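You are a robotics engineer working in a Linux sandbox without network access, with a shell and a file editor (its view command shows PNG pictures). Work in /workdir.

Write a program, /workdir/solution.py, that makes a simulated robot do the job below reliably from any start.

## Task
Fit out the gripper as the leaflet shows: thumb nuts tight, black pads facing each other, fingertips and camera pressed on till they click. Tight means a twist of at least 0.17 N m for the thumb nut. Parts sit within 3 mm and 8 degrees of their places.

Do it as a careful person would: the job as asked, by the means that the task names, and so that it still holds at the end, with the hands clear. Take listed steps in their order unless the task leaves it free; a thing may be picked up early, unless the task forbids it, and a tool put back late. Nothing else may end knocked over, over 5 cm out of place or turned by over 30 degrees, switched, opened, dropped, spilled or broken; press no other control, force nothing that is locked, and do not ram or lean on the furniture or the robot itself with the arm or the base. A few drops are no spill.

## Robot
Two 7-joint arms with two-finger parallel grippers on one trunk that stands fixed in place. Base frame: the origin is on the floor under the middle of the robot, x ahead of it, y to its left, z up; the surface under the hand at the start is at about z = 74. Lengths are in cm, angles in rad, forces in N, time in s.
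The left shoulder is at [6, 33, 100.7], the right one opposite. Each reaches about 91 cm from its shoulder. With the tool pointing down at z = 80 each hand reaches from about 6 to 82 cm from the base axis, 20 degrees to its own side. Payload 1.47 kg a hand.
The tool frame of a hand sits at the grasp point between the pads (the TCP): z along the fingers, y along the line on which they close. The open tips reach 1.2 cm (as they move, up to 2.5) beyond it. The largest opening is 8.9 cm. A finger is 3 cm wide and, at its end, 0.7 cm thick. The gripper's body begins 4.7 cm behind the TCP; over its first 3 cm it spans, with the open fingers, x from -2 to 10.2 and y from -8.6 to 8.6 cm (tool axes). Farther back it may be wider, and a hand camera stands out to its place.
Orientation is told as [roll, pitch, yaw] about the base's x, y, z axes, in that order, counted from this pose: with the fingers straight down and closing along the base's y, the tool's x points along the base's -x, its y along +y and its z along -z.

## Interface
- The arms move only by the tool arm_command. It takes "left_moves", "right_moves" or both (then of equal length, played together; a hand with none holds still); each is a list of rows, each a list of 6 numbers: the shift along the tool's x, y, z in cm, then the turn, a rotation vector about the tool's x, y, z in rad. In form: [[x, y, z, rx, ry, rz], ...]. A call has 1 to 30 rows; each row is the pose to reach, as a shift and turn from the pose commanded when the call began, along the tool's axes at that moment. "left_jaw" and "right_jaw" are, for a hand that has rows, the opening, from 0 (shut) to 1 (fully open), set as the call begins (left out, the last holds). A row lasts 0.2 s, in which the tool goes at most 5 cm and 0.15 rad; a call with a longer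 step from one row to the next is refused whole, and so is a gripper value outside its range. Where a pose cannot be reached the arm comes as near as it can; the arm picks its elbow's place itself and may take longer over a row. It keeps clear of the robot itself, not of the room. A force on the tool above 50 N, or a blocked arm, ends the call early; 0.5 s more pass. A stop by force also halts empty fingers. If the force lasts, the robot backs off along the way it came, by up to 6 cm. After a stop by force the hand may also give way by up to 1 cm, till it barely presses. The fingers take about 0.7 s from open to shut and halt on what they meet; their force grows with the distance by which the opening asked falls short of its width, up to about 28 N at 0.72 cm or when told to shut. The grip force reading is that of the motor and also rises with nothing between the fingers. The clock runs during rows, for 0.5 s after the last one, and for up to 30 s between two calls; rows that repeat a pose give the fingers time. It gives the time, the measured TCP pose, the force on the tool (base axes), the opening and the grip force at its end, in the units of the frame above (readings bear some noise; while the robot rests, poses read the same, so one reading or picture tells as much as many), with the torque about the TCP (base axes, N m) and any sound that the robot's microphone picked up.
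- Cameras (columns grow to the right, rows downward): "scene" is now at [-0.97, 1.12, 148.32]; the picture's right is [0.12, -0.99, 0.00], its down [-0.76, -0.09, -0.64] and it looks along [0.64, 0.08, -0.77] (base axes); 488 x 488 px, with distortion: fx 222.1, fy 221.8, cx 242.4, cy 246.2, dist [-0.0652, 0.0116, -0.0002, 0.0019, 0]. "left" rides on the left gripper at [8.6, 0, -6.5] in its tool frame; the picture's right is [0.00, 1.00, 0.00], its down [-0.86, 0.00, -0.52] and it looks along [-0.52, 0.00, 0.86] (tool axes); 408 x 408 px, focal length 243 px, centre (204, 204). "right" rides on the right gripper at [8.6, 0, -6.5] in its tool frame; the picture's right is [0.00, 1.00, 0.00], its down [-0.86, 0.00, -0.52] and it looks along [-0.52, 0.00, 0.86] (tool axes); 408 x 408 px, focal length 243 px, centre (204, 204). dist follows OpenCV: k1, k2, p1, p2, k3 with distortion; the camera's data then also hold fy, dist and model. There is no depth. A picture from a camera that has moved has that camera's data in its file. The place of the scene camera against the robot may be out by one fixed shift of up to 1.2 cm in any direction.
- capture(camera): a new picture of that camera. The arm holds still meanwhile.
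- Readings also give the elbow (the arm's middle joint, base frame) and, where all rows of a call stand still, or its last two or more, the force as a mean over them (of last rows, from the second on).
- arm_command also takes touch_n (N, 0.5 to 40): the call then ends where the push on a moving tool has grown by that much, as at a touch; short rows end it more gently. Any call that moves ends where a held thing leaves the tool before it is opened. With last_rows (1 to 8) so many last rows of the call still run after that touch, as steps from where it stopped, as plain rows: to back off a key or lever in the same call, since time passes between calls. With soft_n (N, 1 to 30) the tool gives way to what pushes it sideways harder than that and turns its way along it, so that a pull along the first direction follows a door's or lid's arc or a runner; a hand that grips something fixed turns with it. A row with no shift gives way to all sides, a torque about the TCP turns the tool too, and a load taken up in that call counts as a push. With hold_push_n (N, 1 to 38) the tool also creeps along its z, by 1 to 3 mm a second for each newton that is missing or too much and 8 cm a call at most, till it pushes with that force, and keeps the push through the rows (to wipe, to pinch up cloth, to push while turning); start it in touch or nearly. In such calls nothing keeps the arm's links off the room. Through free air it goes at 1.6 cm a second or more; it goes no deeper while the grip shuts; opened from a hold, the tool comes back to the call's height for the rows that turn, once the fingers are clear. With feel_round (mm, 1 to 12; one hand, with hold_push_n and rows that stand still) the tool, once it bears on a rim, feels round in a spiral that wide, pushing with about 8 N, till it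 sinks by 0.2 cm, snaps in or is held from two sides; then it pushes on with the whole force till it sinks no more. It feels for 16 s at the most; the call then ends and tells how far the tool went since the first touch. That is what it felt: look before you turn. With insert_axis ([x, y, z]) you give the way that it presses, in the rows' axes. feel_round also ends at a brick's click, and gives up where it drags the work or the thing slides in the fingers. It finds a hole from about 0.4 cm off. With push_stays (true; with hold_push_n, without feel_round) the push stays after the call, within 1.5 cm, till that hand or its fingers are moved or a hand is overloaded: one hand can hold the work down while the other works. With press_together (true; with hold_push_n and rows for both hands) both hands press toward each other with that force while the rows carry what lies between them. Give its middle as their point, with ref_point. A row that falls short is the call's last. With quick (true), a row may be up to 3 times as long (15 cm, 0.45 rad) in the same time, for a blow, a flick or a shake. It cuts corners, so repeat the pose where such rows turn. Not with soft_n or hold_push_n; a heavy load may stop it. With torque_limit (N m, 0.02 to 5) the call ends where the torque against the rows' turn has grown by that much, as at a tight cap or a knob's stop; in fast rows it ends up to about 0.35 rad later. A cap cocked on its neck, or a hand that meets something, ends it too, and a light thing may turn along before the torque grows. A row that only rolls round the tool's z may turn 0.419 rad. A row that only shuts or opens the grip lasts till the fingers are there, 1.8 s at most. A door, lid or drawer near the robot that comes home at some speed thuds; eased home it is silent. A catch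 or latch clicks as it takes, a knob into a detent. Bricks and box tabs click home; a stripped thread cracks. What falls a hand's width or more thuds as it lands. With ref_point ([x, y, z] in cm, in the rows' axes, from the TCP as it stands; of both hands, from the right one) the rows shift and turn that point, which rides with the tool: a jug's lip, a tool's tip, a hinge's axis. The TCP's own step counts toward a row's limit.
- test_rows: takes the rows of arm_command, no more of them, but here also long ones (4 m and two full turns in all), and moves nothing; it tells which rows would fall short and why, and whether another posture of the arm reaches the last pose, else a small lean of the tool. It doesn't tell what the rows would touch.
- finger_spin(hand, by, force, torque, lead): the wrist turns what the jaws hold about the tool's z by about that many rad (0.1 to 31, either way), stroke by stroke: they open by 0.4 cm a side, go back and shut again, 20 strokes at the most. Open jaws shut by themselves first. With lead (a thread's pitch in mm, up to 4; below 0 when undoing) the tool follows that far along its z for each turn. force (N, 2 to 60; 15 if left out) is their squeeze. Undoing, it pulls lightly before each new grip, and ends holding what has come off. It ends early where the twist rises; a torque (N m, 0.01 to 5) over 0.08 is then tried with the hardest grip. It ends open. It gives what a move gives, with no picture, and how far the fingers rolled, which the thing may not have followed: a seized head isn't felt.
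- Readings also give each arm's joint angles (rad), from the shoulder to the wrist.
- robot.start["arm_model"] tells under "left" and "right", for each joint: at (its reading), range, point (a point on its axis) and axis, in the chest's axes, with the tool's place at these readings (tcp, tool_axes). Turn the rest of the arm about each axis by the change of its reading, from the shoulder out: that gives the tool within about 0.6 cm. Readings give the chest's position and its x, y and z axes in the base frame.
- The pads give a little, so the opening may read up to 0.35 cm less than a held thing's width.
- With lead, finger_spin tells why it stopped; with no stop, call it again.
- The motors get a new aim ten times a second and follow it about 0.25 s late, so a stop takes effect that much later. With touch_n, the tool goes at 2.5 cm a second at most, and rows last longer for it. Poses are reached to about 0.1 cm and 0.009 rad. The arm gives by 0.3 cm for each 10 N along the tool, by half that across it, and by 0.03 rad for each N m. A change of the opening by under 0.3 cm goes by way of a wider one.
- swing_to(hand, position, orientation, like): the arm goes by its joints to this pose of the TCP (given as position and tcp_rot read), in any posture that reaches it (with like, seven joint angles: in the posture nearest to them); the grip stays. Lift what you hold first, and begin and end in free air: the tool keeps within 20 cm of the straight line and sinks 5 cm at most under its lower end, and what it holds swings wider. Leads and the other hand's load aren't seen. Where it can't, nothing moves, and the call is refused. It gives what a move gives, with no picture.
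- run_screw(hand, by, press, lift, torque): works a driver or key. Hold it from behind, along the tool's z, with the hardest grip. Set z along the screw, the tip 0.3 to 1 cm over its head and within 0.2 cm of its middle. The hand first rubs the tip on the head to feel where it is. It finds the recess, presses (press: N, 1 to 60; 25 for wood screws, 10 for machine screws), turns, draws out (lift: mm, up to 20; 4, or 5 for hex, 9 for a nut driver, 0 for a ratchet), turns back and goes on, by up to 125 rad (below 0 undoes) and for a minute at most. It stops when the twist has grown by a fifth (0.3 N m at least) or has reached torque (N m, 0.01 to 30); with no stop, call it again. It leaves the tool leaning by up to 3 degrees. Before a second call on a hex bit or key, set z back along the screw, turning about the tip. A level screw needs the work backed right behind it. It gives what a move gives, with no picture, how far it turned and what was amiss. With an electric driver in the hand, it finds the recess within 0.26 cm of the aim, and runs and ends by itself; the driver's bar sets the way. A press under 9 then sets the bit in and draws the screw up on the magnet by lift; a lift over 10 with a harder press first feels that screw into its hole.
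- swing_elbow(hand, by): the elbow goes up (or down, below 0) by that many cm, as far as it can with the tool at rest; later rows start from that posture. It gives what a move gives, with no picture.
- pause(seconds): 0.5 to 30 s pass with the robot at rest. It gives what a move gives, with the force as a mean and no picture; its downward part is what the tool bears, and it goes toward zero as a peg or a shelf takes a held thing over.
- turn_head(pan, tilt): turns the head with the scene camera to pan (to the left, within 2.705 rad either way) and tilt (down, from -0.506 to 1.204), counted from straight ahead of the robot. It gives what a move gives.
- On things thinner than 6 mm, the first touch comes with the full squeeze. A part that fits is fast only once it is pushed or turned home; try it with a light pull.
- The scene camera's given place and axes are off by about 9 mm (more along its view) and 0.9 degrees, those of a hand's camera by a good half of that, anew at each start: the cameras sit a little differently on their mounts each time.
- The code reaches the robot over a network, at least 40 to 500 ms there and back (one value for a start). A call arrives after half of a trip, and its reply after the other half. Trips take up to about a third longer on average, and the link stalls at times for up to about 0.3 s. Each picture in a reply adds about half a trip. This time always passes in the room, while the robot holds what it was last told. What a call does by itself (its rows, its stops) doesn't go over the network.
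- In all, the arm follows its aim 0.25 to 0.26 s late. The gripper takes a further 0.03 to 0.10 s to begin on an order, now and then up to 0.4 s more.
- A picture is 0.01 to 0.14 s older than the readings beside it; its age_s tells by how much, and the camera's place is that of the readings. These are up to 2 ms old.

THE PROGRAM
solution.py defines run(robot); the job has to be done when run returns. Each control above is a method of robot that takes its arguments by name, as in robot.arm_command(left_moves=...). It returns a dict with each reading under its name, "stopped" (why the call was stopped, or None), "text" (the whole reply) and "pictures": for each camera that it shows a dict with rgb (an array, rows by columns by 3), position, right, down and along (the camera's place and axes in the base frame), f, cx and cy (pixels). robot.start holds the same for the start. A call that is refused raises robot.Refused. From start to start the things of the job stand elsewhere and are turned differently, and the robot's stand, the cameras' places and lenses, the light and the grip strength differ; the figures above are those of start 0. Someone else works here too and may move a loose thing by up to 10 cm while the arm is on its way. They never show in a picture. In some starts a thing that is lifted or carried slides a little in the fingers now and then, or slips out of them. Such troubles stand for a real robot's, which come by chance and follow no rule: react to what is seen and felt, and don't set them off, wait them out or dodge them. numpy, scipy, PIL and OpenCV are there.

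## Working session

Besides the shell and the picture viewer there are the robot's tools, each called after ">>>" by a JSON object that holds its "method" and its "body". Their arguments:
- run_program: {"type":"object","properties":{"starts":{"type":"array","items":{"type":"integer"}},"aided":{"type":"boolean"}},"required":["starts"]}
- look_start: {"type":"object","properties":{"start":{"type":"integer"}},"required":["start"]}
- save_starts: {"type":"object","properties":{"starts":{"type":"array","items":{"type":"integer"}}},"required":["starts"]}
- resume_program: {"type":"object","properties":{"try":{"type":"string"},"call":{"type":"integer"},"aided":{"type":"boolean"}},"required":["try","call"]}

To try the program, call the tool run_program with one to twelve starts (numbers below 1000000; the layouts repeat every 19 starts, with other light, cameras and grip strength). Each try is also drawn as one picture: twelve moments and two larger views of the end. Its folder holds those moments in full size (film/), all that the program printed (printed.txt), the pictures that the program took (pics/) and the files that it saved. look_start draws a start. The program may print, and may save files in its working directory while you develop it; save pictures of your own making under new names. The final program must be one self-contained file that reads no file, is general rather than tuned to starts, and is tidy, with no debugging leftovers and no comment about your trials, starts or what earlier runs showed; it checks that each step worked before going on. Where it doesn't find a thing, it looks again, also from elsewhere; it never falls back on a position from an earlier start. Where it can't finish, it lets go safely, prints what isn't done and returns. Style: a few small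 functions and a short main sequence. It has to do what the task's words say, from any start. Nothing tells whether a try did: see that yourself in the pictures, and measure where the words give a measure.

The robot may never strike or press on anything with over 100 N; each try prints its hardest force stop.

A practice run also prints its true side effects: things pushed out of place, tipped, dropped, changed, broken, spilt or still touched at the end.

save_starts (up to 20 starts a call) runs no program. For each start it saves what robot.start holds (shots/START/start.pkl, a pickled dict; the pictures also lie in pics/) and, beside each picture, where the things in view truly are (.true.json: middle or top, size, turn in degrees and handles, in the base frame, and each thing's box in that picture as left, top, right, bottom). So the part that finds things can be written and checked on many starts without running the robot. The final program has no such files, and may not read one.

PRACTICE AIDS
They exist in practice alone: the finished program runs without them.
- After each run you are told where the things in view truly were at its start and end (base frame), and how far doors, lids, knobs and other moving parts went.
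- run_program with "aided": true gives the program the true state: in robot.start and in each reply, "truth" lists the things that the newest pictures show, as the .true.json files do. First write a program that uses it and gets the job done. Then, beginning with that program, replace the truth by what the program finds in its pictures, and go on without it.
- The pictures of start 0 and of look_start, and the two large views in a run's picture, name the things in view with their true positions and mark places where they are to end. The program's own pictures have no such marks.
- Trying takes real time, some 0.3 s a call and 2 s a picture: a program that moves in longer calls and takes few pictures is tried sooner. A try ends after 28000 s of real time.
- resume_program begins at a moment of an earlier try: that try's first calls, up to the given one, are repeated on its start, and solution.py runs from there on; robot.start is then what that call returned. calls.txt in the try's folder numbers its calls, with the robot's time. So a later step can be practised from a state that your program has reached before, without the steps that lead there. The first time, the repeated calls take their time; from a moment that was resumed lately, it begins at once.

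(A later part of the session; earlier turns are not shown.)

```bash
cd /workdir; cat src/6_plan.py src/7_look.py
```

```text
# ---------------------------------------------------------------- planning

PARKED = Kind("parked hand", [Rod(0, 0, 10.5, (-2, 45))])
CLUTTER = Kind("room for unseen things", [Box((20, 120), (-80, 80), (0, 8.5))])
BACK_OFF = 6.5
Plan = collections.namedtuple("Plan", "cost thing hand start grasp width slack goal turn")


def clearance(world, hand, poses, width, things, load=None):
    """For each tool pose, the room left round the hand, the arm and the load (points in the tool frame)."""
    poses = np.asarray(poses)
    skin, berth = hand_skin(width)
    if load is not None:
        skin, berth = np.vstack([skin, load]), np.r_[berth, np.zeros(len(load))]
    wrist, elbow = hand.posture(poses)[2:]
    P = np.concatenate([apply(poses, skin), np.linspace(wrist, elbow, 4, axis=1)], 1)
    berth = np.r_[berth, 7, 7, 6, 5]
    room = np.minimum(P[..., 2] - world.table - berth, 3)
    for thing in things + world.walls + [Thing(PARKED, pose(h.home)) for h in world.hands if h is not hand]:
        Q = apply(inv(thing.T), P.reshape(-1, 3)).reshape(P.shape)
        near = thing.kind.bounds.distance(Q) - berth < room
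        if near.any():
            gap = np.min([s.distance(Q[near]) for s in thing.kind.solids], 0)
            room[near] = np.minimum(room[near], gap - np.broadcast_to(berth, near.shape)[near])
    return room.min(1)


@functools.lru_cache(None)
def grasps(kind, rough):
    """Tool poses in the thing's frame, with the width between the pads and a cost.

    Rough ones, good enough for shifting it, may also be shallow, canted or across its height.
    """
    ways, found = list(itertools.product((1.5, 1.1, 0.7, 0.25), (0, -0.7, 0.7), [0])), []
    if rough:
        ways += itertools.product((0.5, 0), (0, -0.35, 0.35, -1, 1), [0])
        ways += itertools.product((1.1, 0.25), [0], (-0.3, -0.18, 0.18, 0.3))
    for (middle, axis, width, cost), sign in itertools.product([g for g in kind.grips if rough or g[1] < 2], (-1, 1)):
        for angle, (depth, aside, cant) in itertools.product(np.radians(np.arange(-180, 180, 10)), ways):
            y = sign * np.eye(3)[axis]
            z = pose(turn=y * angle)[:3, :3] @ np.eye(3)[axis - 1]
            G = pose(middle)
            G[:3, :3] = np.c_[np.cross(y, z), y, z]
            G = G @ pose(turn=(cant, 0, 0)) @ pose((-aside, 0, depth - finger_end(width)))
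            weak = abs(aside) + 1.2 * (1.5 - depth) + 6 * max(0.25 - depth, 0) + 30 * abs(cant)
            found.append((G, width + 3 * abs(cant), cost + weak))
    return [np.array(column) for column in zip(*found)]


def backed(T, distance):
    return T @ pose((0, 0, -distance))


def cost_of(plan):
    return plan.cost if plan else np.inf


def end_strain(world, hand, T, widths):
    """The strain of tool poses: more near those that have failed, infinite where the hand would meet the table."""
    finger = (T[..., 2, 3] + finger_end(widths) * T[..., 2, 2] - 1.55 * np.abs(T[..., 2, 0])
              - (widths / 2 + 0.9) * np.abs(T[..., 2, 1]))
    palm = T[..., 2, 3] + (T[..., 2, :3] @ PALM_CORNERS.T).min(-1)
    clear = (finger > world.table + 0.1) & (palm > world.table + 0.8) & (T[..., 2, 2] < 0)
    strain, T = np.full(clear.shape, np.inf), T[clear]
    strain[clear] = hand.strain(T) + sum(2 * (np.linalg.norm((T - F) * [1, 1, 1, 0.15], axis=(1, 2)) < 0.6)
                                         for F in world.failed)
    return strain


def room_to_grip(world, hand, thing, place, grasp, width, slack):
    """The room for gripping, or letting go of, the thing at this place, and for lifting or lowering it."""
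    others, T = world.others(thing), place @ grasp
    way_in = [backed(T, d) for d in (0, 1.5, 3, 4.5, BACK_OFF)]
    way_up = [raised(T, h) for h in (0, 1.5, 3.2)]
    if not np.isfinite(hand.strain(np.array(way_in + way_up))).all():
        return -1.0
    room = clearance(world, hand, way_in, width + slack, others + [Thing(thing.kind, place)]).min()
    return min(room, clearance(world, hand, way_up, width, others).min()) if room > 0 else room


def strokes(goal, turn):
    """The poses that a thing at the goal passes when it is turned clockwise by this much."""
    return goal @ np.array([flat(0, 0, 0, -angle) for angle in spaced(0, turn, 0.41)])


def ranked_grasps(world, hand, ends, G, widths, costs):
    """The grasps that this hand can hold at both ends: least cost, number, hand, strains at each end's places."""

    def strains(places, able):
        return np.array([end_strain(world, hand, T[:, None] @ G[able], widths[able]).max(0) for T in places])

    able = np.flatnonzero(np.isfinite(strains(ends[0], slice(None)).min(0)))
    at_start, at_goal = strains(ends[0], able), 1.5 * strains(ends[1], able)
    total = costs[able] + (hand is not world.busy) + at_start.min(0) + at_goal.min(0)
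    return [(total[i], able[i], hand, (at_start[:, i], at_goal[:, i])) for i in np.flatnonzero(np.isfinite(total))]


def plan_move(world, thing, goals, turn=0.0, rough=False):
    """The hand and grasp that take the thing to one of the goals, and can turn it there; None if none does."""
    G, widths, costs = grasps(thing.kind, rough)
    ends = [(thing.T @ thing.kind.twins)[:, None], [strokes(goal, turn) for goal in goals]]
    ranked = [r for hand in world.hands for r in ranked_grasps(world, hand, ends, G, widths, costs)]

    def roomy(places, strain):
        for k in np.argsort(strain)[:min(8, np.isfinite(strain).sum())]:
            if all(room_to_grip(world, hand, thing, T, G[i], widths[i], slack) > 0 for T in places[k]):
                return strain[k] - strain.min(), places[k][0]
        return None

    best = None
    for least, i, hand, strains in sorted(ranked, key=lambda r: r[:2])[:600]:
        if least > cost_of(best) - 0.3:
            break
        for slack in (1.8, 0.9):
            start = roomy(ends[0], strains[0])
            goal = start and roomy(ends[1], strains[1])
            if goal:
                cost = least + start[0] + goal[0] + 1.5 * (slack < 1)
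                best = min(best, Plan(cost, thing, hand, start[1], G[i], widths[i], slack, goal[1], turn), key=cost_of)
                break
    return best


def plan_fitting(world, thing, seat):
    """The plan that takes the thing straight to its seat, or None. A nut needs room for strokes there."""
    if thing.kind.moves_to_right(thing.T):
        return None
    turns = (1.2, 0.8) if thing.kind is NUT else (0,)
    plans = [plan_move(world, thing, seat @ thing.kind.twins, turn) for turn in turns]
    return min(plans, key=lambda plan: plan.cost - 4 * plan.turn if plan else np.inf)


def free_spots(world, thing):
    """Two places on the table, one on either side, that are clear and within easy reach."""
    P = grid(np.arange(36, 66, 2.0), np.arange(-36, 38, 2.0), [world.table + 0.5])
    room = [t.kind.distance(apply(inv(t.T), P)) for t in world.others(thing) + world.walls]
    room += [[cv2.pointPolygonTest(world.outline, p[:2].tolist(), True) - 1 for p in P]]
    room = np.minimum(np.min(room, 0) - thing.kind.radius, 8)
    merits = [room - 0.15 * np.linalg.norm(P[:, :2] - (48, y), axis=1) for y in (-12, 12)]
    return [P[m.argmax(), :2] for m in merits]


def tilted(kind, rests, angle):
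    """These rests, tilted each way and a little off the floor."""
    tilts = [pose(turn=angle * np.array(axis)) for axis in ((1, 0, 0), (-1, 0, 0), (0, 1, 0), (0, -1, 0))]
    return [raised(kind.resting(tilt @ rest), 0.3) for rest in rests for tilt in tilts]


def shift_goals(world, thing, seat):
    """Yields sets of goals on free spots, the most helpful first, and whether rough grasps will do for them."""
    kind, moves, spots = thing.kind, thing.kind.moves_to_right(thing.T), free_spots(world, thing)
    yaws, upright, sides = np.radians(np.arange(-180, 180, 20)), kind.rests[:1], kind.rests[kind.moves == 1]

    def goals(rests, yaws):
        return [flat(*p, world.table, yaw) @ rest for p in spots for yaw in yaws for rest in rests]

    yield goals(upright, yaw_of(seat) + yaws[7:12]), False
    yield goals(upright, yaws), moves > 0
    if moves:
        yield goals(tilted(kind, upright, kind.steady), yaws), True
    if moves > 1:
        for rests in (sides, tilted(kind, sides, kind.steady)):
            yield [T for T in goals(rests, yaws) if T[0, 2] < -0.3], True
    as_it_lies = [kind.nearest_rest(thing.T)[1]]
    yield goals(tilted(kind, as_it_lies, 0.8) if moves and thing.shifted else as_it_lies, yaws), True


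def plan_shift(world, thing, seat):
    """The plan that sets the thing down on a free spot, as nearly as it can in the way that it will sit."""
    plans = (plan_move(world, thing, goals, rough=rough) for goals, rough in shift_goals(world, thing, seat))
    return next(filter(None, plans), None)


def route(world, hand, B, width):
    """Via poses on which the hand and its load get to B without touching anything."""
    A, things = hand.aim, world.others(hand.held)
    load = apply(inv(hand.hold), hand.held.kind.skin) if hand.held else None
    room_a, room_b = clearance(world, hand, [A, B], width, things, load)

    def free(a, b):
        poses = np.array(hand.line(a, b, 1.5, 0.08))
        spare, roll = hand.posture(poses)[:2]
        from_a, from_b = (np.linalg.norm(poses[:, :3, 3] - T[:3, 3], axis=1) for T in (A, B))
        need = np.minimum(np.minimum(room_a + 0.1 * from_a, room_b + 0.1 * from_b) - 0.15, margin)
        return (spare.min() > min(0.3, spare[0] - 0.1) and np.abs(roll).max() < max(2.95, abs(roll[0]) + 0.01)
                and (clearance(world, hand, poses, width, things, load) > need).all())

    def stations(T):
        inward = unit((hand.shoulder - T[:3, 3]) * [1, 1, 0])
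        vias = [pose(UP * rise + inward * pull) @ T for rise, pull in grid((0, 3, 6, 10, 14, 19, 25), (0, 7, 15, 25))]
        vias += [tool_pose(via[:3, 3], spin_and_lean(T)[0]) for via in vias[9::4]]
        return [T] + [via for via in vias[1:] if free(T, via)]

    for margin in (1.2, 0.4, -0.3):
        if free(A, B):
            return [B]
        pairs = itertools.product(stations(A), stations(B))
        for a, b in sorted(pairs, key=lambda p: apart(A, p[0])[0] + apart(*p)[0] + apart(p[1], B)[0])[:300]:
            if free(a, b):
                return [T for T, end in ((a, A), (b, B)) if T is not end] + [B]
    raise Trouble(f"the {hand.name} hand has no free way")


def viewpoints(world, hand, point, distance):
    """Tool poses from which the camera looks at the point, and the cost of each."""
    poses = []
    for spin, pitch in grid(np.radians(np.arange(-180, 180, 15)), np.linspace(-0.6, 0.4, 6)):
        T = pose(turn=UP * spin) @ pose(turn=(0, pitch, 0)) @ DOWN
        T[:3, 3] = point - apply(T @ MOUNT, (0, 0, distance))
        poses.append(T)
    poses = np.array(poses)
    cost = hand.strain(poses)
    poses, cost = poses[np.isfinite(cost)], cost[np.isfinite(cost)]
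    things = world.things + [Thing(CLUTTER, flat(0, 0, world.table))]
    free = clearance(world, hand, poses, OPEN, things) > 1.3 if len(poses) else []
    return poses[free], cost[free]


# ---------------------------------------------------------------- going and looking

TABLE_MIDDLE, TABLE_REACH = (65, 0), 50
LEDGES = (0.92, 4.7, 11.4, 13, 17.5)  # heights on the stand and the gripper at which a fallen part may lie


class World:
    """The two hands and all that is known about the table."""

    def __init__(self, robot):
        self.robot, self.table, self.outline = robot, 74.0, None
        self.hands = [Hand(robot, "left"), Hand(robot, "right")]
        self.things, self.lost, self.fitted, self.walls = [], [], [], []
        self.busy, self.trying, self.failed = None, [], []

    def others(self, thing):
        return [t for t in self.things if t is not thing]

    def loose(self, kind=None):
        return [t for t in self.things if t.kind.grips and not t.fixed and kind in (None, t.kind)]

    def lose(self, thing, how):
        """Notes that the thing has to be found again; gives the trouble to raise."""
        self.things, self.lost = self.others(thing), self.lost + [thing]
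        return Trouble(f"the {thing.kind.name} {how}")

    def spot(self, xy):
        return np.array([*xy[:2], self.table])

    def floor(self, point):
        """The height of the table, or of the stand's base, under the point."""
        base = STAND.solids[0].distance(apply(inv(self.fitted[0].T), self.spot(point) + UP / 2)) < 0
        return self.table + LEDGES[0] * base


def travel(world, hand, T, width=None):
    """Takes the hand to the pose, after parking the other one."""
    if world.busy not in (None, hand):
        park(world, world.busy)
    world.busy = hand
    for via in route(world, hand, T, hand.width if width is None else max(width, hand.width)):
        if not hand.go(via, 2.5 if hand.held else 4.0, width=width):
            raise Trouble(f"the {hand.name} hand was stopped on its way")


def park(world, hand):
    world.busy = hand
    travel(world, hand, tool_pose(hand.home, np.pi + np.clip(hand.roll, -2.2, 2.2)))
    world.busy = None


def sight(bearing, dip):
    return np.array([np.cos(bearing) * np.cos(dip), np.sin(bearing) * np.cos(dip), -np.sin(dip)])


def bearing_to(hand, point):
    return np.arctan2(*(point - hand.shoulder)[1::-1])


def look(world, hand, point, distance, along):
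    """Takes a picture of the point, looking as nearly as it can along the given direction."""
    choices = []
    for farther in (0, 5, 12):
        poses, cost = viewpoints(world, hand, point, distance + farther)
        off = np.arccos(np.clip((poses @ MOUNT)[:, :3, 2] @ unit(along), -1, 1))
        choices += zip(0.1 * cost + off + 0.06 * farther, poses)
    if not choices:
        raise Trouble("there is no place to look from")
    travel(world, hand, min(choices, key=lambda c: c[0])[1])
    if hand.width < OPEN - 0.5:
        hand.jaws(OPEN)
    return hand.capture()


def look_round(world, point, distance=26):
    """Pictures of the point from three sides, by the hand that is best placed."""
    hand = min(world.hands, key=lambda h: np.linalg.norm(point - h.shoulder) - 6 * (h is world.busy))
    ahead = bearing_to(hand, point)
    return [look(world, hand, point, distance, sight(ahead + turn, dip))
            for turn, dip in ((-1, 0.95), (0, 1.25), (1, 0.95))]


def overview(world, hand):
    """Pictures of this hand's half of the table."""
    return [look(world, hand, world.spot((x, y * hand.side)), 36, sight(bearing * hand.side, 1.05))
            for x, y, bearing in ((52, 24, 0), (76, 26, 0), (48, 0, -0.6))]


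def round_the_stand(world, hand, stand):
    ahead = bearing_to(hand, stand.middle)
    return [look(world, hand, stand.middle, 25, sight(ahead + turn * hand.side, dip))
            for turn, dip in ((1.3, 1.1), (0.4, 0.65), (-0.3, 1.3), (-1.2, 0.9))]


def mark_table(world, views):
    """Notes where the table is, and takes its right edge for a wall."""
    world.outline = table_outline(views, world.table)
    world.walls = [Thing(WALL, flat(0, min(world.outline[:, 1].min() + 1.5, -48), world.table))]


def locate(world, kind, views, centre, reach, fallen):
    """The best match on the table; a fallen thing may also lie on the stand."""
    search, stand = search_for(kind, world.table, world.things, views), world.fitted[0]
    matches = [find(search, centre, reach, fallen)]
    away = np.linalg.norm(world.spot(centre) - world.spot(stand.middle))
    for ledge in LEDGES:
        if fallen and away < reach + 12 and best_of(matches)[0] < SURE:
            near = (centre, reach) if reach < 12 else (stand.middle, 12)
            matches.append(find(search._replace(floor=world.table + ledge), *near, fallen))
    return best_of(matches)


def seek(world, kind, views, centre, reach, fallen=False):
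    """Finds a thing of this kind, taking more pictures, and then looking farther off, until it is sure."""
    elsewhere = sorted(grid((48, 68, 88), (-28, 0, 28)), key=lambda p: np.linalg.norm(p - centre[:2]))
    studied, enough = [], FAIR
    while True:
        merit, thing = locate(world, kind, views, centre, reach, fallen)
        if merit > SURE and not fallen:
            return thing
        if merit > 0.4 and len(studied) < 6 and all(np.linalg.norm(thing.middle - p) > 4 for p in studied):
            studied.append(thing.middle)
            views += look_round(world, thing.middle, 19 + 1.5 * kind.radius)
            merit, thing = locate(world, kind, views, thing.middle, 5, fallen)
        elif merit < enough and elsewhere:
            views += look_round(world, world.spot(elsewhere.pop(0)), 32)
            reach, enough, fallen = min(reach + 12, TABLE_REACH), max(enough - 0.06, 0.6), bool(kind.grips)
            continue
        elif merit < enough:
            raise Stuck(f"a {kind.name} was not found")
        if merit > enough:
            return thing


def find_stand(world, views):
    """Finds the stand and calibrates the cameras on it; None if its edges don't fit."""
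    stand = find(search_for(STAND, world.table, [], views), TABLE_MIDDLE, 45)[1]
    leaflet = stand and find(search_for(LEAFLET, world.table, [stand], views), TABLE_MIDDLE, 55)[1]
    if not leaflet:
        return None
    world.things = [stand, leaflet]
    for hand in world.hands[::-1]:
        views += round_the_stand(world, hand, stand)
    stand = find(search_for(STAND, world.table, [], views), stand.middle, 8)[1] or stand
    trials = []
    for T in (stand.T, flipped(stand, FLIPS[0])):
        trial = Thing(STAND, T, fixed=True)
        trials.append((calibrate(world.hands, trial, views), trial, [hand.mount for hand in world.hands]))
    share, stand, mounts = best_of(trials)
    for hand, mount in zip(world.hands, mounts):
        hand.mount = mount
    for view in views:
        view.locate()
    return stand if share > 0.68 else None


def learn_scene(world):
    """Finds the stand, then all the other things."""
    left, right = world.hands
    views = [View(hand, world.robot.start["pictures"][hand.name]) for hand in world.hands]
    park(world, right)
    views.append(right.capture())
    mark_table(world, views)
    for _ in range(3):
        views += overview(world, left) + overview(world, right)
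        mark_table(world, views)
        stand = find_stand(world, views)
        if stand:
            break
        views += look_round(world, world.spot(TABLE_MIDDLE), 38)
    else:
        raise Stuck("the stand was not found")
    world.table, world.things, world.fitted = stand.T[2, 3], [stand], [stand]
    mark_table(world, views)
    for kind in (LEAFLET, BODY, PLATE, REST, CAMERA, TIP, TIP, NUT, NUT, FINGER, FINGER):
        world.things.append(seek(world, kind, views, TABLE_MIDDLE, TABLE_REACH))


def find_lost(world):
    """Finds the things that are no longer where they were."""
    while world.lost:
        thing = world.lost[0]
        views = look_round(world, world.spot(thing.middle), 32)
        found = seek(world, thing.kind, views, thing.middle, 18, fallen=True)
        thing.shifted &= np.linalg.norm(found.middle - thing.middle) < 3
        thing.T = found.T
        world.things.append(world.lost.pop(0))
```

```bash
cd /workdir; cat src/8_job.py; cat dev/build.py dev/full.py dev/drop.py dev/sm.sh; ls dev
```

```text
# ---------------------------------------------------------------- handling a part

ON_PINS = (0.1, 0.1, 0.02, 1e-5, 1e-5, 0.03)
IN_HAND = (0.08, 0.05, 0.08, 0.01, 0.03, 0.01)
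SLID = (0.3, 0.05, 0.3, 0.02, 0.12, 0.02)
SEATED = (0.05, 0.05, 0.3, 0.02, 0.02, 0.05)


def confirm(world, thing, views):
    """Checks in these pictures that the thing is still at its place; gives its pose as they show it."""
    merit, seen = refit(search_for(thing.kind, world.floor(thing.middle), world.others(thing), views), thing.T)
    if merit < 0.65:
        raise world.lose(thing, "is not where it was")
    return seen.T


def pick(world, plan):
    """Looks at the thing from afar and from close by, grips it and lifts it."""
    thing, hand = plan.thing, plan.hand
    thing.T, world.trying = plan.start, [plan.start @ plan.grasp, plan.goal @ plan.grasp]
    far = look(world, hand, thing.middle, 24, (thing.T @ plan.grasp @ MOUNT)[:3, 2])
    confirm(world, thing, [far])
    travel(world, hand, backed(thing.T @ plan.grasp, BACK_OFF), plan.width + plan.slack)
    near = hand.capture()
    confirm(world, thing, [near])
    thing.T = confirm(world, thing, [far, near])
    if room_to_grip(world, hand, thing, thing.T, plan.grasp, plan.width, plan.slack) < -0.15:
        raise Trouble(f"there is no room to grip the {thing.kind.name} this way")
    hand.slide(backed(thing.T @ plan.grasp, BACK_OFF - 1.5))
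    if hand.slide(thing.T @ plan.grasp, touch_n=6) or apart(hand.at, thing.T @ plan.grasp)[0] < 0.35:
        hand.jaws(max(0, plan.width - 2))
    if not max(0.5, plan.width - 1.2) < hand.width < plan.width + 0.45:
        let_go(hand, plan.width + plan.slack)
        raise world.lose(thing, "did not come between the fingers")
    missed = apply(inv(thing.T @ plan.grasp), hand.at[:3, 3]) * [1, 0, 1]
    hand.held, hand.hold, hand.grip = thing, plan.grasp @ pose(missed), hand.width
    lift(world, hand, 3.2)


def lift(world, hand, height):
    """Lifts the held thing; if it is stuck, lets go of it instead."""
    thing, top = hand.held, raised(hand.at, height)
    for _ in range(3):
        if hand.slide(top, 1.0, touch_n=12) or hand.at[2, 3] > top[2, 3] - 0.5:
            return
        held_at(world, hand)
    let_go(hand, hand.grip + 0.9)
    raise world.lose(thing, "is stuck")


def held_at(world, hand):
    """The pose of the held thing, after checking that the fingers still hold it."""
    thing = hand.held
    thing.T = hand.at @ inv(hand.hold)
    if hand.reply["stopped"] or abs(hand.width - hand.grip) > 0.4:
        hand.send([hand.aim] * 3)
    if hand.width < hand.grip - max(0.6, 0.2 * hand.grip):
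        hand.held = None
        raise world.lose(thing, "slipped out of the fingers")
    return thing.T


def see_hold(world, hand):
    """Looks how the held thing sits in the fingers; gives the picture and the share of its outline that fits."""
    thing, view = hand.held, hand.capture()
    held_at(world, hand)
    start, axes, others = view.tool @ inv(hand.hold), view.tool[:3, :3], world.others(thing)
    pads = view.tool @ pose((0, 0, finger_end(hand.width) - 1))
    thing.T = start
    best = fit(thing, [view], IN_HAND, others, axes)
    for far in (1, 2):
        for x, z, angle in far * grid((-0.5, 0, 0.5), (-0.4, 0, 0.4), (-0.25, 0, 0.25)) if best < 0.6 else ():
            trial = Thing(thing.kind, pads @ pose((x, 0, z), (0, angle, 0)) @ inv(pads) @ start)
            share = fit(trial, [view], SLID, others, axes, (7, 4, 2.5, 1.5, 1.5)) - 0.07 * far
            if share > best:
                best, thing.T = share, trial.T
    hand.hold = inv(thing.T) @ view.tool
    return view, best


def let_go(hand, opening):
    """Eases off, opens the fingers and draws them back."""
    hand.send([hand.at])
    hand.jaws(opening)
    hand.held = None
    hand.slide(backed(hand.aim, BACK_OFF), touch_n=12)


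def set_down(world, hand, goal, opening):
    """Lowers the held thing onto the table and looks how it came to lie."""
    thing = hand.held
    travel(world, hand, raised(goal, 3) @ hand.hold)
    see_hold(world, hand)
    if not np.isfinite(end_strain(world, hand, raised(goal, 0.8)[None] @ hand.hold, hand.grip)):
        raise Trouble(f"the {thing.kind.name} has slid in the fingers")
    hand.slide(raised(goal, 1.5) @ hand.hold, touch_n=6)
    hand.slide(raised(hand.aim, -3), 0.3, touch_n=3)
    thing.T = thing.kind.settled(held_at(world, hand), world.table)
    let_go(hand, opening)
    thing.shifted = True
    thing.T = confirm(world, thing, [hand.capture()])


def put_aside(world, hand):
    """Sets the held thing down on a free spot, upright if the hold allows it."""
    thing, kind = hand.held, hand.held.kind
    held_at(world, hand)
    lift(world, hand, 1.5)
    see_hold(world, hand)
    rests = [kind.rests[0], *tilted(kind, kind.rests[:1], kind.steady), kind.nearest_rest(thing.T)[1]]
    goals = np.array([flat(*p, world.table, yaw) @ rest
                      for rest in rests for p in free_spots(world, thing) for yaw in spaced(0, 6, 0.3)])
    room = clearance(world, hand, goals @ hand.hold, hand.grip + 1.8, world.others(thing))
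    cost = hand.strain(goals @ hand.hold) + 12 * np.maximum(-room, 0) + 10 * np.arccos(np.clip(goals[:, 2, 2], -1, 1))
    set_down(world, hand, goals[cost.argmin()], hand.grip + 1.8)


def nearest_loose(world, points, but):
    """The loose parts by their distance from these points: distance and part."""
    gaps = [(t.kind.distance(apply(inv(t.T), points)).min(), t) for t in world.loose() if t is not but]
    return sorted(gaps, key=lambda gap: gap[0])


def shift(world, thing, seat):
    """Brings the thing to a spot from which it is easier to fit, or else a neighbour that is in the way."""
    plan = plan_shift(world, thing, seat)
    for gap, neighbour in nearest_loose(world, apply(thing.T, thing.kind.skin), thing):
        plan = plan or gap < 10 and plan_shift(world, neighbour, neighbour.T)
    if not plan:
        raise world.lose(thing, "cannot be gripped where it seems to lie")
    pick(world, plan)
    set_down(world, plan.hand, plan.goal, plan.width + plan.slack)


def persist(world, step, *arguments):
    """Repeats a step until it says that it is done; after a mishap it first empties the hand and looks again."""
    world.failed = []
    for _ in range(20):
        try:
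            if world.busy and world.busy.held:
                put_aside(world, world.busy)
            find_lost(world)
            if step(world, *arguments):
                return
        except Trouble as trouble:
            print("Trying again:", trouble)
            world.failed, world.trying = world.failed + world.trying, []
    raise Stuck("a step failed too often")


# ---------------------------------------------------------------- fitting the parts

# The leaflet's steps: the part, the step whose part it sits on (0 is the stand) and its seat on that part.
STEPS = ([(PLATE, 0, flat(0, 0, 4)), (BODY, 0, flat(0, 0, 4.7))]
         + [(FINGER, 2, flat(0, 4.4 * s, 6.7, -s * QUARTER)) for s in (1, -1)]
         + [(NUT, 2, flat(0, 6.3 * s, 7.5)) for s in (1, -1)]
         + [(TIP, finger, flat(2.5, 0, 5.9)) for finger in (3, 4)] + [(CAMERA, 1, flat(-6.6, 0, 0.7))])


def hold_will_do(world, plan, goal):
    """Whether the thing can be fitted as it now sits in the fingers."""
    hand, (off, turned) = plan.hand, apart(plan.hand.hold, plan.grasp)
    return off < 0.3 and turned < 0.12 or all(
        room_to_grip(world, hand, plan.thing, T, hand.hold, plan.width, plan.slack) > -0.2
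        for T in strokes(goal, plan.turn))


def hover(world, plan, support, seat):
    """Brings the held thing just over its pins, by sight of both; gives the seat's pose."""
    thing, hand = plan.thing, plan.hand
    travel(world, hand, raised(support.T @ seat, thing.kind.engage + 1.2) @ hand.hold)
    for k in range(5):
        view, share = see_hold(world, hand)
        if support.kind is not STAND:
            fit(support, [view], ON_PINS, world.things, reaches=(3, 2, 1.5))
        if share < 0.3 or not hold_will_do(world, plan, support.T @ seat):
            raise Trouble(f"the {thing.kind.name} sits badly in the fingers")
        above = raised(support.T @ seat, thing.kind.engage + 0.4)
        off, turned = apart(above, thing.T)
        hand.slide(above @ inv(thing.T) @ hand.aim)
        if k and off < 0.15 and turned < 0.03:
            break
    return support.T @ seat


def insert(world, plan, support):
    """Lowers the held thing over its pins; a fingertip or the camera is pressed on until it clicks."""
    hand, kind, seat = plan.hand, plan.thing.kind, inv(support.T) @ plan.goal
    force, gap = {NUT: (4, 0.78), TIP: (18, 0.35), CAMERA: (18, 0.35)}.get(kind, (10, 0.3))
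    for attempt in range(3):
        goal = hover(world, plan, support, seat)
        hand.slide(raised(hand.aim, -kind.engage - 1 - 0.12 * force), 0.4, touch_n=force)
        clicked = bool(hand.reply.get("heard"))
        if attempt and held_at(world, hand)[2, 3] - goal[2, 3] > gap:
            hand.send([hand.aim] * 2, hold_push_n=force, feel_round=3, insert_axis=(-hand.aim[2, :3]).tolist())
            clicked |= bool(hand.reply.get("heard"))
        if held_at(world, hand)[2, 3] - goal[2, 3] < gap and kind not in (TIP, CAMERA):
            return goal
        if kind in (TIP, CAMERA) and plan.thing.T[2, 3] - goal[2, 3] < 2 * gap:
            if clicked or not hand.slide(raised(hand.at, 1), 0.1, touch_n=4):
                return goal
        lift(world, hand, kind.engage + 1.2)
    raise Trouble(f"the {kind.name} does not go on")


def tighten(plan, goal):
    """Runs the nut down its stud, stroke by stroke, and tightens it; tells whether it got tight."""
    hand = plan.hand

    def turned():
        return wrap(-yaw_of(inv(goal) @ hand.aim @ inv(hand.hold)))

    def arc(end, step, height=0.1):
        angles = np.linspace(turned(), end, int(abs(end - turned()) / step) + 2)[1:]
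        return [goal @ flat(0, 0, height, -angle) @ hand.hold for angle in angles]

    def stroke(limit, step):
        hand.send([hand.aim] + arc(0, 0.13), plan.width + 0.8)
        hand.send([hand.aim] * 2, 0)
        return not hand.send(arc(plan.turn, step), torque_limit=limit) and "torque" in str(hand.reply["stopped"])

    hand.send(arc(plan.turn, 0.13, (inv(goal) @ hand.held.T)[2, 3] - 0.1), torque_limit=0.2)
    total = turned()
    while total < 70 and hand.width > plan.width - 0.8:
        stiff = stroke(0.2, 0.13)
        total += max(turned(), 0.5)
        if stiff and total > 20:
            stroke(0.3, 0.06)
            if any(stroke(limit, 0.06) and turned() < 0.6 for limit in (0.3, 0.25, 0.21)):
                return True
    return False


def check_seat(world, hand, thing, goal):
    """Checks by sight that the thing sits at its place."""
    views = [hand.capture()]
    for _ in range(2):
        trials = [Thing(thing.kind, raised(goal, height)) for height in (0, 0.4, 0.8, 1.3)]
        shares = [fit(trial, views, SEATED, world.others(thing)) for trial in trials]
        off, turned = apart(trials[np.argmax(shares + 0.04 * np.eye(4)[0])].T, goal)
        if max(shares) > 0.45 and off < 0.25 and turned < 0.12:
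            thing.T, thing.fixed = goal, True
            return
        views += look_round(world, thing.middle, 22)
    raise world.lose(thing, "does not sit at its place")


def must_move(world, plan, thing, seat):
    """The part that has to be shifted before this one can be fitted, if any."""
    gap, nearest = (nearest_loose(world, apply(seat, thing.kind.skin), thing) + [(np.inf, None)])[0]
    ready = thing.shifted and not thing.kind.moves_to_right(thing.T)
    if gap < 1 or not plan and ready and gap < 10 and not nearest.shifted:
        return nearest
    if not plan or plan.cost > 12 and not ready and plan.cost > cost_of(plan_shift(world, thing, seat)) + 4:
        return thing
    return None


def fit_part(world, kind, support, seat):
    """Fetches a part of this kind and fits it; gives False if it only brought a part to a better spot."""
    plans = [(plan_fitting(world, thing, support.T @ seat), thing) for thing in world.loose(kind)]
    plan, thing = min(plans, key=lambda p: cost_of(p[0]))
    first = must_move(world, plan, thing, support.T @ seat)
    if first:
        shift(world, first, support.T @ seat)
        return False
    pick(world, plan)
    goal = insert(world, plan, support)
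    tight = kind is not NUT or tighten(plan, goal)
    let_go(plan.hand, plan.width + plan.slack)
    if not tight:
        raise world.lose(thing, "does not get tight")
    check_seat(world, plan.hand, thing, goal)
    world.fitted.append(thing)
    return True


def clear_the_way(world):
    """Brings forward a part that the growing gripper would shut in; gives True if there is none."""
    future, seats = copy.copy(world), [world.fitted[0].T]
    for kind, support, seat in STEPS:
        seats.append(seats[support] @ seat)
        later, thing = min(((cost_of(plan_shift(future, t, seats[-1])), t) for t in future.loose(kind)),
                           key=lambda c: c[0])
        if later > 9 and not thing.shifted and cost_of(plan_shift(world, thing, seats[-1])) < later - 4:
            shift(world, thing, seats[-1])
            return False
        future.things = future.others(thing) + [Thing(kind, seats[-1], fixed=True)]
    return True


def finish(world):
    """Sets down whatever the hand still holds and takes the hand away."""
    hand = world.busy
    for _ in range(3):
        with contextlib.suppress(Trouble):
            if hand and hand.held:
                put_aside(world, hand)
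    with contextlib.suppress(Trouble):
        if hand and hand.held:
            hand.slide(raised(hand.aim, world.table - hand.aim[2, 3]), 1.0, touch_n=3)
            let_go(hand, hand.grip + 1.8)
        if hand:
            park(world, hand)


def run(robot):
    world = World(robot)
    try:
        learn_scene(world)
        persist(world, clear_the_way)
        for kind, support, seat in STEPS:
            persist(world, fit_part, kind, world.fitted[support], seat)
    except (Trouble, Stuck) as trouble:
        left = STEPS[max(len(world.fitted) - 1, 0):]
        print(f"Stopped: {trouble}. Not fitted:", ", ".join(kind.name for kind, _, _ in left))
    finish(world)
import sys,glob,pickle,json,base64
src=''.join(open(f).read() for f in sorted(glob.glob('/workdir/src/[0-9]*.py')))
if len(sys.argv)>1:
    src+=open('/workdir/dev/aid.py').read()+open('/workdir/dev/'+sys.argv[1]).read()
    if '__STANDS__' in src:
        st=pickle.load(open('/workdir/tmp/stands.pkl','rb')); d={}
        for s in range(19):
            t=[t for t in json.load(open(f'/workdir/shots/{s}/pics/000_scene.true.json'))['things'] if t['name']=='camera plate']
            t=t or [t for t in json.load(open(f'/workdir/shots/{s}/pics/000_left.true.json'))['things'] if t['name']=='camera plate']
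            t=t[0]; d[(t['centre'][0],t['centre'][1],t['yaw'],s)]=(round(float(st[s]['x']),1),round(float(st[s]['y']),1))
        src=src.replace('__STANDS__',repr(d))
    src=src.replace('__N__',sys.argv[3] if len(sys.argv)>3 else '9')
    if len(sys.argv)>2:
        b=open(sys.argv[2],'rb').read(); src=src.replace('__STATE__','pickle.loads(base64.b64decode(%r))'%base64.b64encode(b)); print('call',pickle.loads(b)['call'])
else: src=src.rstrip()+'\n'
compile(src,'s','exec'); open('/workdir/solution.py','w').write(src)
_run=run
def run(robot):
    try: _run(Spy(robot))
    finally: save_all(); log('END')
# dev only: let go of each part once on its way to the seat, to practise the recovery
ARMED=[None]; _go=Hand.go; _hover=hover; RNG=[None]
def hover(world,plan,support,seat):
    h=plan.hand
    if ARMED[0]:
        ARMED[0]=None; B=raised(support.T@seat,plan.thing.kind.engage+1.2)@h.hold; vias=route(world,h,B,h.width)
        L=np.cumsum([apart(a,b)[0] for a,b in zip([h.aim]+vias,vias)]); d=RNG[0].uniform(.1,1)*L[-1]; k=int(np.searchsorted(L,d))
        for v in vias[:k]: h.go(v,2.5)
        P=h.line(h.aim,vias[k],2.5); n=min(len(P)-1,int(len(P)*(d-([0]+list(L))[k])/(L[k]-([0]+list(L))[k])))
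        if n>1: h.go(P[n-2],2.5)
        P=h.line(h.aim,vias[k],2.5)[:4]; log('DROP',plan.thing.kind.name,'from',apply(h.aim@inv(h.hold),plan.thing.kind.middle).round(1))
        h.send(P,h.grip+.8); h.jaws(0); raise Trouble('dropped for practice')
    return _hover(world,plan,support,seat)
def tighten(plan,goal): return True
_check=check_seat
def check_seat(w,h,t,goal): _check(w,h,t,raised(goal,.6) if t.kind is NUT else goal)
def steps(world,first=0):
    RNG[0]=np.random.default_rng(int(abs(world.fitted[0].T[0,3])*1e4)+first)
    for i,(kind,support,seat) in list(enumerate(STEPS))[first:]:
        ARMED[0]=True
        if not world.fitted[support].fixed: world.fitted.append(Thing(kind,np.eye(4))); continue
        try: persist(world,fit_part,kind,world.fitted[support],seat)
        except Stuck as e:
            print('GAVE UP',kind.name,e)
            if i<2: return
            for t in world.lost: t.fixed=True; world.things.append(t)
            world.lost=[]; world.fitted.append(Thing(kind,np.eye(4)))
def dump(*a,_d=dump):
    try: _d(*a)
    except ValueError: pass
_persist=persist
def run(robot):
    world=World(Spy(robot))
    try:
        learn_scene(world); persist(world,clear_the_way); steps(world)
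    except (Trouble,Stuck) as t: print('Stopped',t)
    finally: save_all(); log('END')
    finish(world)
#!/bin/bash
# sm.sh run-glob : short story of the runs
for r in /workdir/runs/$1; do echo "=== $(basename $r)"; grep -E "PRINT|left the tool|DROP|END|REFUSED|out of reach|seated|Error${2:+|$2}" $r/log.txt | grep -v "for practice" | sed -e 's/PRINT //; s/Trying again: the /! /; s/seated .*/seated/; s/  */ /g' | cut -c1-${W:-150} | awk '{k=$0; sub(/^ *[0-9]+ +[0-9]+/,"",k); if(k!=p) print; p=k}'; tail -3 $r/printed.txt | cut -c1-200; done
aid.py
base.py
build.py
crop.py
drop.py
ds.py
e1.py
e2.py
e3.py
e4.py
e5.py
e6.py
e7.py
e8.py
e9.py
ev.py
ev2.py
f1.py
f2.py
f3.py
f4.py
f5.py
f6.py
full.py
fv.py
geo.py
hand0.py
jl.py
lf.py
lib.py
mont.py
mot.py
off.py
par.sh
res.py
shape.py
sm.sh
t1.py
t10.py
t11.py
t12.py
t13.py
t14.py
t15.py
t16.py
t17.py
t18.py
t19.py
t2.py
t20.py
t21.py
t22.py
t23.py
t3.py
t4.py
t5.py
t6.py
t7.py
t8.py
t9.py
top.py
tri.py
```

```bash
cd /workdir; cat dev/aid.py; cat dev/res.py; df -h /workdir | tail -1; du -sh runs tmp; grep -E "mem" runs/025_start72/log.txt | tail -3; grep -E "mem" runs/025_start73/log.txt | tail -2
```

```text
# ---- dev only
import pickle, base64, time as _time
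np.set_printoptions(suppress=True,precision=3,linewidth=200)
KINDS={k.name:k for k in (STAND,LEAFLET,WALL,REST,PLATE,BODY,FINGER,NUT,TIP,CAMERA)}
def from_truth(t):
    k=KINDS.get(t['name']); c=np.array(t['centre']); yaw=np.radians(t['yaw'])
    if k is None: return None
    yaw+={PLATE:np.pi/2,BODY:np.pi/2,REST:np.pi/2,FINGER:np.pi,TIP:np.pi,CAMERA:np.pi/2,NUT:0}[k]
    T=flat(*c,yaw)@pose(-k.middle)
    if t['tilt']==0 and abs(t['foot_top_z'][0]-74)<.15: T[2,3]=74
    return Thing(k,T)
def show(T): return f"{T[:3,3]} {turn_of(T)}"
def dump(world,tag):
    allt=world.things+world.lost
    st=dict(arm_model={h.name:h.model for h in world.hands},table=world.table,outline=world.outline,walls=[t.T for t in world.walls],fitted=[allt.index(t) for t in world.fitted],nlost=len(world.lost),busy=world.busy and world.busy.name,things=[(t.kind.name,t.T,t.fixed,{k:v for k,v in t.__dict__.items() if k not in('kind','T','fixed','views')}) for t in allt],
      hands=[dict(mount=h.mount,offsets=h.offsets,aim=h.aim,at=h.at,width=h.width,hold=h.hold,grip=h.grip,tint=h.table_tint,joints=h.joints,held=allt.index(h.held) if h.held else None) for h in world.hands],call=CALLS[0])
    pickle.dump(st,open(f'state_{tag}.pkl','wb'))
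def restore(robot,st):
    w=World(robot); w.table=st['table']; w.things=[]
    for n,T,f,extra in st['things']:
        t=Thing(KINDS[n],T,f); t.__dict__.update(extra); w.things.append(t)
    for h,s in zip(w.hands,st['hands']):
        h.mount,h.offsets,h.aim,h.hold=s['mount'],s['offsets'],s['aim'],s['hold']; h.held=None if s['held'] is None else w.things[s['held']]
        h.grip,h.table_tint=s.get('grip'),s.get('tint')
        if h.name==st['busy']: w.busy=h
        if isinstance(robot,globals().get('Kin',())): robot.T[h.name]=h.at=h.aim; h.width=s['width']; h.roll=h.posture(h.aim)[1]
    if 'walls' in st:
        w.outline=st['outline']; w.walls=[Thing(WALL,T) for T in st['walls']]; w.fitted=[w.things[i] for i in st['fitted']]
        n=len(w.things)-st['nlost']; w.things,w.lost=w.things[:n],w.things[n:]
    CALLS[0]=st['call']
    return w
CALLS=[0]; LOG=[]; NOW=[0]; _log=open('log.txt','w'); _print=print
def log(*a): _print(f'{CALLS[0]:4d} {NOW[0]:4.0f}',*a,file=_log,flush=True)
def print(*a): log('PRINT',*a)
class Spy:
    def __init__(s,robot,st=None):
        s.r=robot; s.start=dict(robot.start)
        if st: s.start.setdefault('arm_model',st['arm_model'])
        s.Refused=robot.Refused
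    def __getattr__(s,n):
        f=getattr(s.r,n)
        def g(**k):
            try: r=f(**k)
            except s.Refused as e: log('REFUSED',n,e); raise
            CALLS[0]+=1; NOW[0]=r.get('time',NOW[0])
            LOG.append((n,k,{a:b for a,b in r.items() if a not in('pictures',)}))
            extra=[l for l in r['text'].split('\n') if not l.startswith(('time','left_','right_','chest','head pan','taken','truth','left joints','right joints')) and l.strip()]
            txt=' | '.join(extra).replace("the commanded pose now lies on the row's line, as far along as the tool got",'').replace('the force on the tool changed by as much as was asked','touch').replace('the commanded pose is now the measured one','').replace('stopped in ','')
            h='left' if 'left_moves' in k else 'right'
            if r['stopped'] or extra: log(f'   {n[:6]}:',txt[:260] or r['stopped'],'F',r.get(h+'_force'),'Tz',r.get(h+'_torque',[0]*3)[2],'w',r.get(h+'_gripper_width'))
            return r
        return g
_capture=Hand.capture
VIEWLOG=[]
def capture(self):
    v=_capture(self); v.call=CALLS[0]; v.width=self.width; v.index=len(VIEWLOG)
    VIEWLOG.append(dict(call=v.call,hand=self.name,width=self.width,at=self.at,aim=self.aim,given=v.given,f=v.f,centre=v.centre))
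    return v
Hand.capture=capture; KEEP=[False]
def describe(p): return f"cost {p.cost:.1f} {p.hand.name} w{p.width:.1f}+{p.slack} turn {p.turn} from {p.thing.middle.round(1)} G{p.grasp[:3,3].round(1)} pick {np.degrees(spin_and_lean(p.start@p.grasp)[0]):.0f}/{np.degrees(np.linalg.norm(spin_and_lean(p.start@p.grasp)[1])):.0f} place {np.degrees(spin_and_lean(p.goal@p.grasp)[0]):.0f}/{np.degrees(np.linalg.norm(spin_and_lean(p.goal@p.grasp)[1])):.0f}" +f' rest {p.thing.kind.nearest_rest(p.start)[0]}>{p.thing.kind.nearest_rest(p.goal)[0]} to {apply(p.goal,p.thing.kind.middle).round(1)} z{p.goal[:3,2].round(1)}' if p else 'NO PLAN'
FITS=[]; SHARES=[]
def after(name,f):
    old=globals()[name]
    def g(*a,**k):
        T0=[x.T for x in a if isinstance(x,Thing)]; SHARES.clear() if name in('see_hold','check_seat') else 0
        H0=a[1].hold if name=='see_hold' else None
        r=old(*a,**k); f(r,H0 if name=='see_hold' else T0,*a,**k); return r
    globals()[name]=g
def before(name,f):
    old=globals()[name]
    def g(*a,**k): f(*a,**k); return old(*a,**k)
    globals()[name]=g
def delta(A,B): return f"{(B[:3,3]-A[:3,3]).round(2)} {turn_of(B@inv(A)).round(3)}"
def keep(tag,thing,views,others): FITS.append(dict(tag=tag,call=CALLS[0],kind=thing.kind.name,T=thing.T,views=[(getattr(v,'index',-1),v.camera,v.tool) for v in views],others=[(t.kind.name,t.T) for t in others if t is not thing])); return f'#{len(FITS)-1}'
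def _fit(r,T0,thing,views,spread,others=(),*a,**k):
    SHARES.append(round(float(r),2))
    if spread is ON_PINS: log('   support',keep('support',thing,views,others),f'q={r:.2f}',delta(T0[0],thing.T))
    if spread is SEATED: log('     seat',keep('seat',thing,views,others),f'q={r:.2f}',show(thing.T))
after('fit',_fit)
def lie(t): return f'{t.middle.round(1)} rest {t.kind.nearest_rest(t.T)[0]} z{t.T[:3,2].round(2)} x{t.T[:3,0].round(2)}'
after('find',lambda r,T0,s,*a,**k: log('  find',s.kind.name,len(s.evidence),f'fl {s.floor:.1f} {r[0]:.2f}',r[1] and keep('find',r[1],[e[0] for e in s.evidence],s.known)+' '+lie(r[1])))
after('refit',lambda r,T0,s,T: log('   refit',keep('refit',r[1],[e[0] for e in s.evidence],s.known),f'{r[0]:.2f}',delta(T,r[1].T)))
after('calibrate',lambda r,T0,h,st,v: log('  cal',f'{r:.2f}',show(st.T)))
after('see_hold',lambda r,H0,w,h: log('   hold',keep('hold',h.held,[r[0]],w.things),'q',SHARES[0],max(SHARES),'moved',delta(inv(H0),inv(h.hold)),'w',h.width))
after('check_seat',lambda r,T0,w,h,t,goal: log('  seated',show(goal)))
after('insert',lambda r,T0,w,p,*a: log('  inserted',delta(r,p.hand.at@inv(p.hand.hold))))
after('tighten',lambda r,T0,*a: log('  tight',r))
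before('pick',lambda w,p: log(' pick',p.thing.kind.name,describe(p)))
before('shift',lambda w,t,s: print('shift',t.kind.name))
before('let_go',lambda h,o: log('  let go F',h.force,'w',h.width))
import resource
def save_all():
    if CALLS[0]<150 or len(LOG)%7==0: log('  mem',resource.getrusage(resource.RUSAGE_SELF).ru_maxrss//1024,'cpu',round(_time.process_time()))
    pickle.dump(FITS,open('fits.pkl','wb')); pickle.dump(VIEWLOG,open('views.pkl','wb')); pickle.dump(LOG,open('log.pkl','wb'))
def checkpoint(w,*a):
    h=w.busy or w.hands[0]; h.send([h.aim]); dump(w,CALLS[0]); log('== state',len(w.fitted),*[x.name for x in a if isinstance(x,Kind)]); save_all()
for _n in ('fit_part','clear_the_way'): before(_n,checkpoint)
before('find_lost',lambda w: checkpoint(w) if w.lost else 0)
WORLD=[None]; SAID=set()
before('persist',lambda w,*a: WORLD.__setitem__(0,w))
def _truth(v):
    w=WORLD[0]; tr=LOG[-1][2].get('truth')
    if not w or not tr: return
    for t in tr:
        k=KINDS.get(t['name'])
        if k is None or not k.grips and k is not REST: continue
        mids=[apply(h.at@inv(h.hold),k.middle) for h in w.hands if h.held and h.held.kind is k]+[x.middle for x in w.things if x.kind is k]
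        d=min([np.linalg.norm(m-t['centre']) for m in mids]+[99]); key=(t['name'],tuple(np.round(t['centre'])))
        if d>.4 and key not in SAID: SAID.add(key); log('  TRUTH',t['name'],t['centre'],'yaw',t['yaw'],'tilt',t['tilt'],f'off {d:.1f}')
_cap2=Hand.capture
def _cap3(self):
    v=_cap2(self); _truth(v); return v
Hand.capture=_cap3
ST=__STATE__
def run(robot):
    world=restore(Spy(robot,ST),ST)
    try:
        if len(world.fitted)==1: persist(world,clear_the_way)
        for kind, support, seat in STEPS[len(world.fitted)-1:][:__N__]: persist(world, fit_part, kind, world.fitted[support], seat)
    except (Trouble,Stuck) as t: print('Stopped',t)
    finally: save_all()
    finish(world)
/dev/vda        252G  2.1G   80G   3% /
610M	runs
9.3M	tmp
 931 2174   mem 209 cpu 741
1141 2531   mem 213 cpu 799
1253 2706   mem 219 cpu 833
 861 1622   mem 218 cpu 208
1050 1974   mem 219 cpu 261
```

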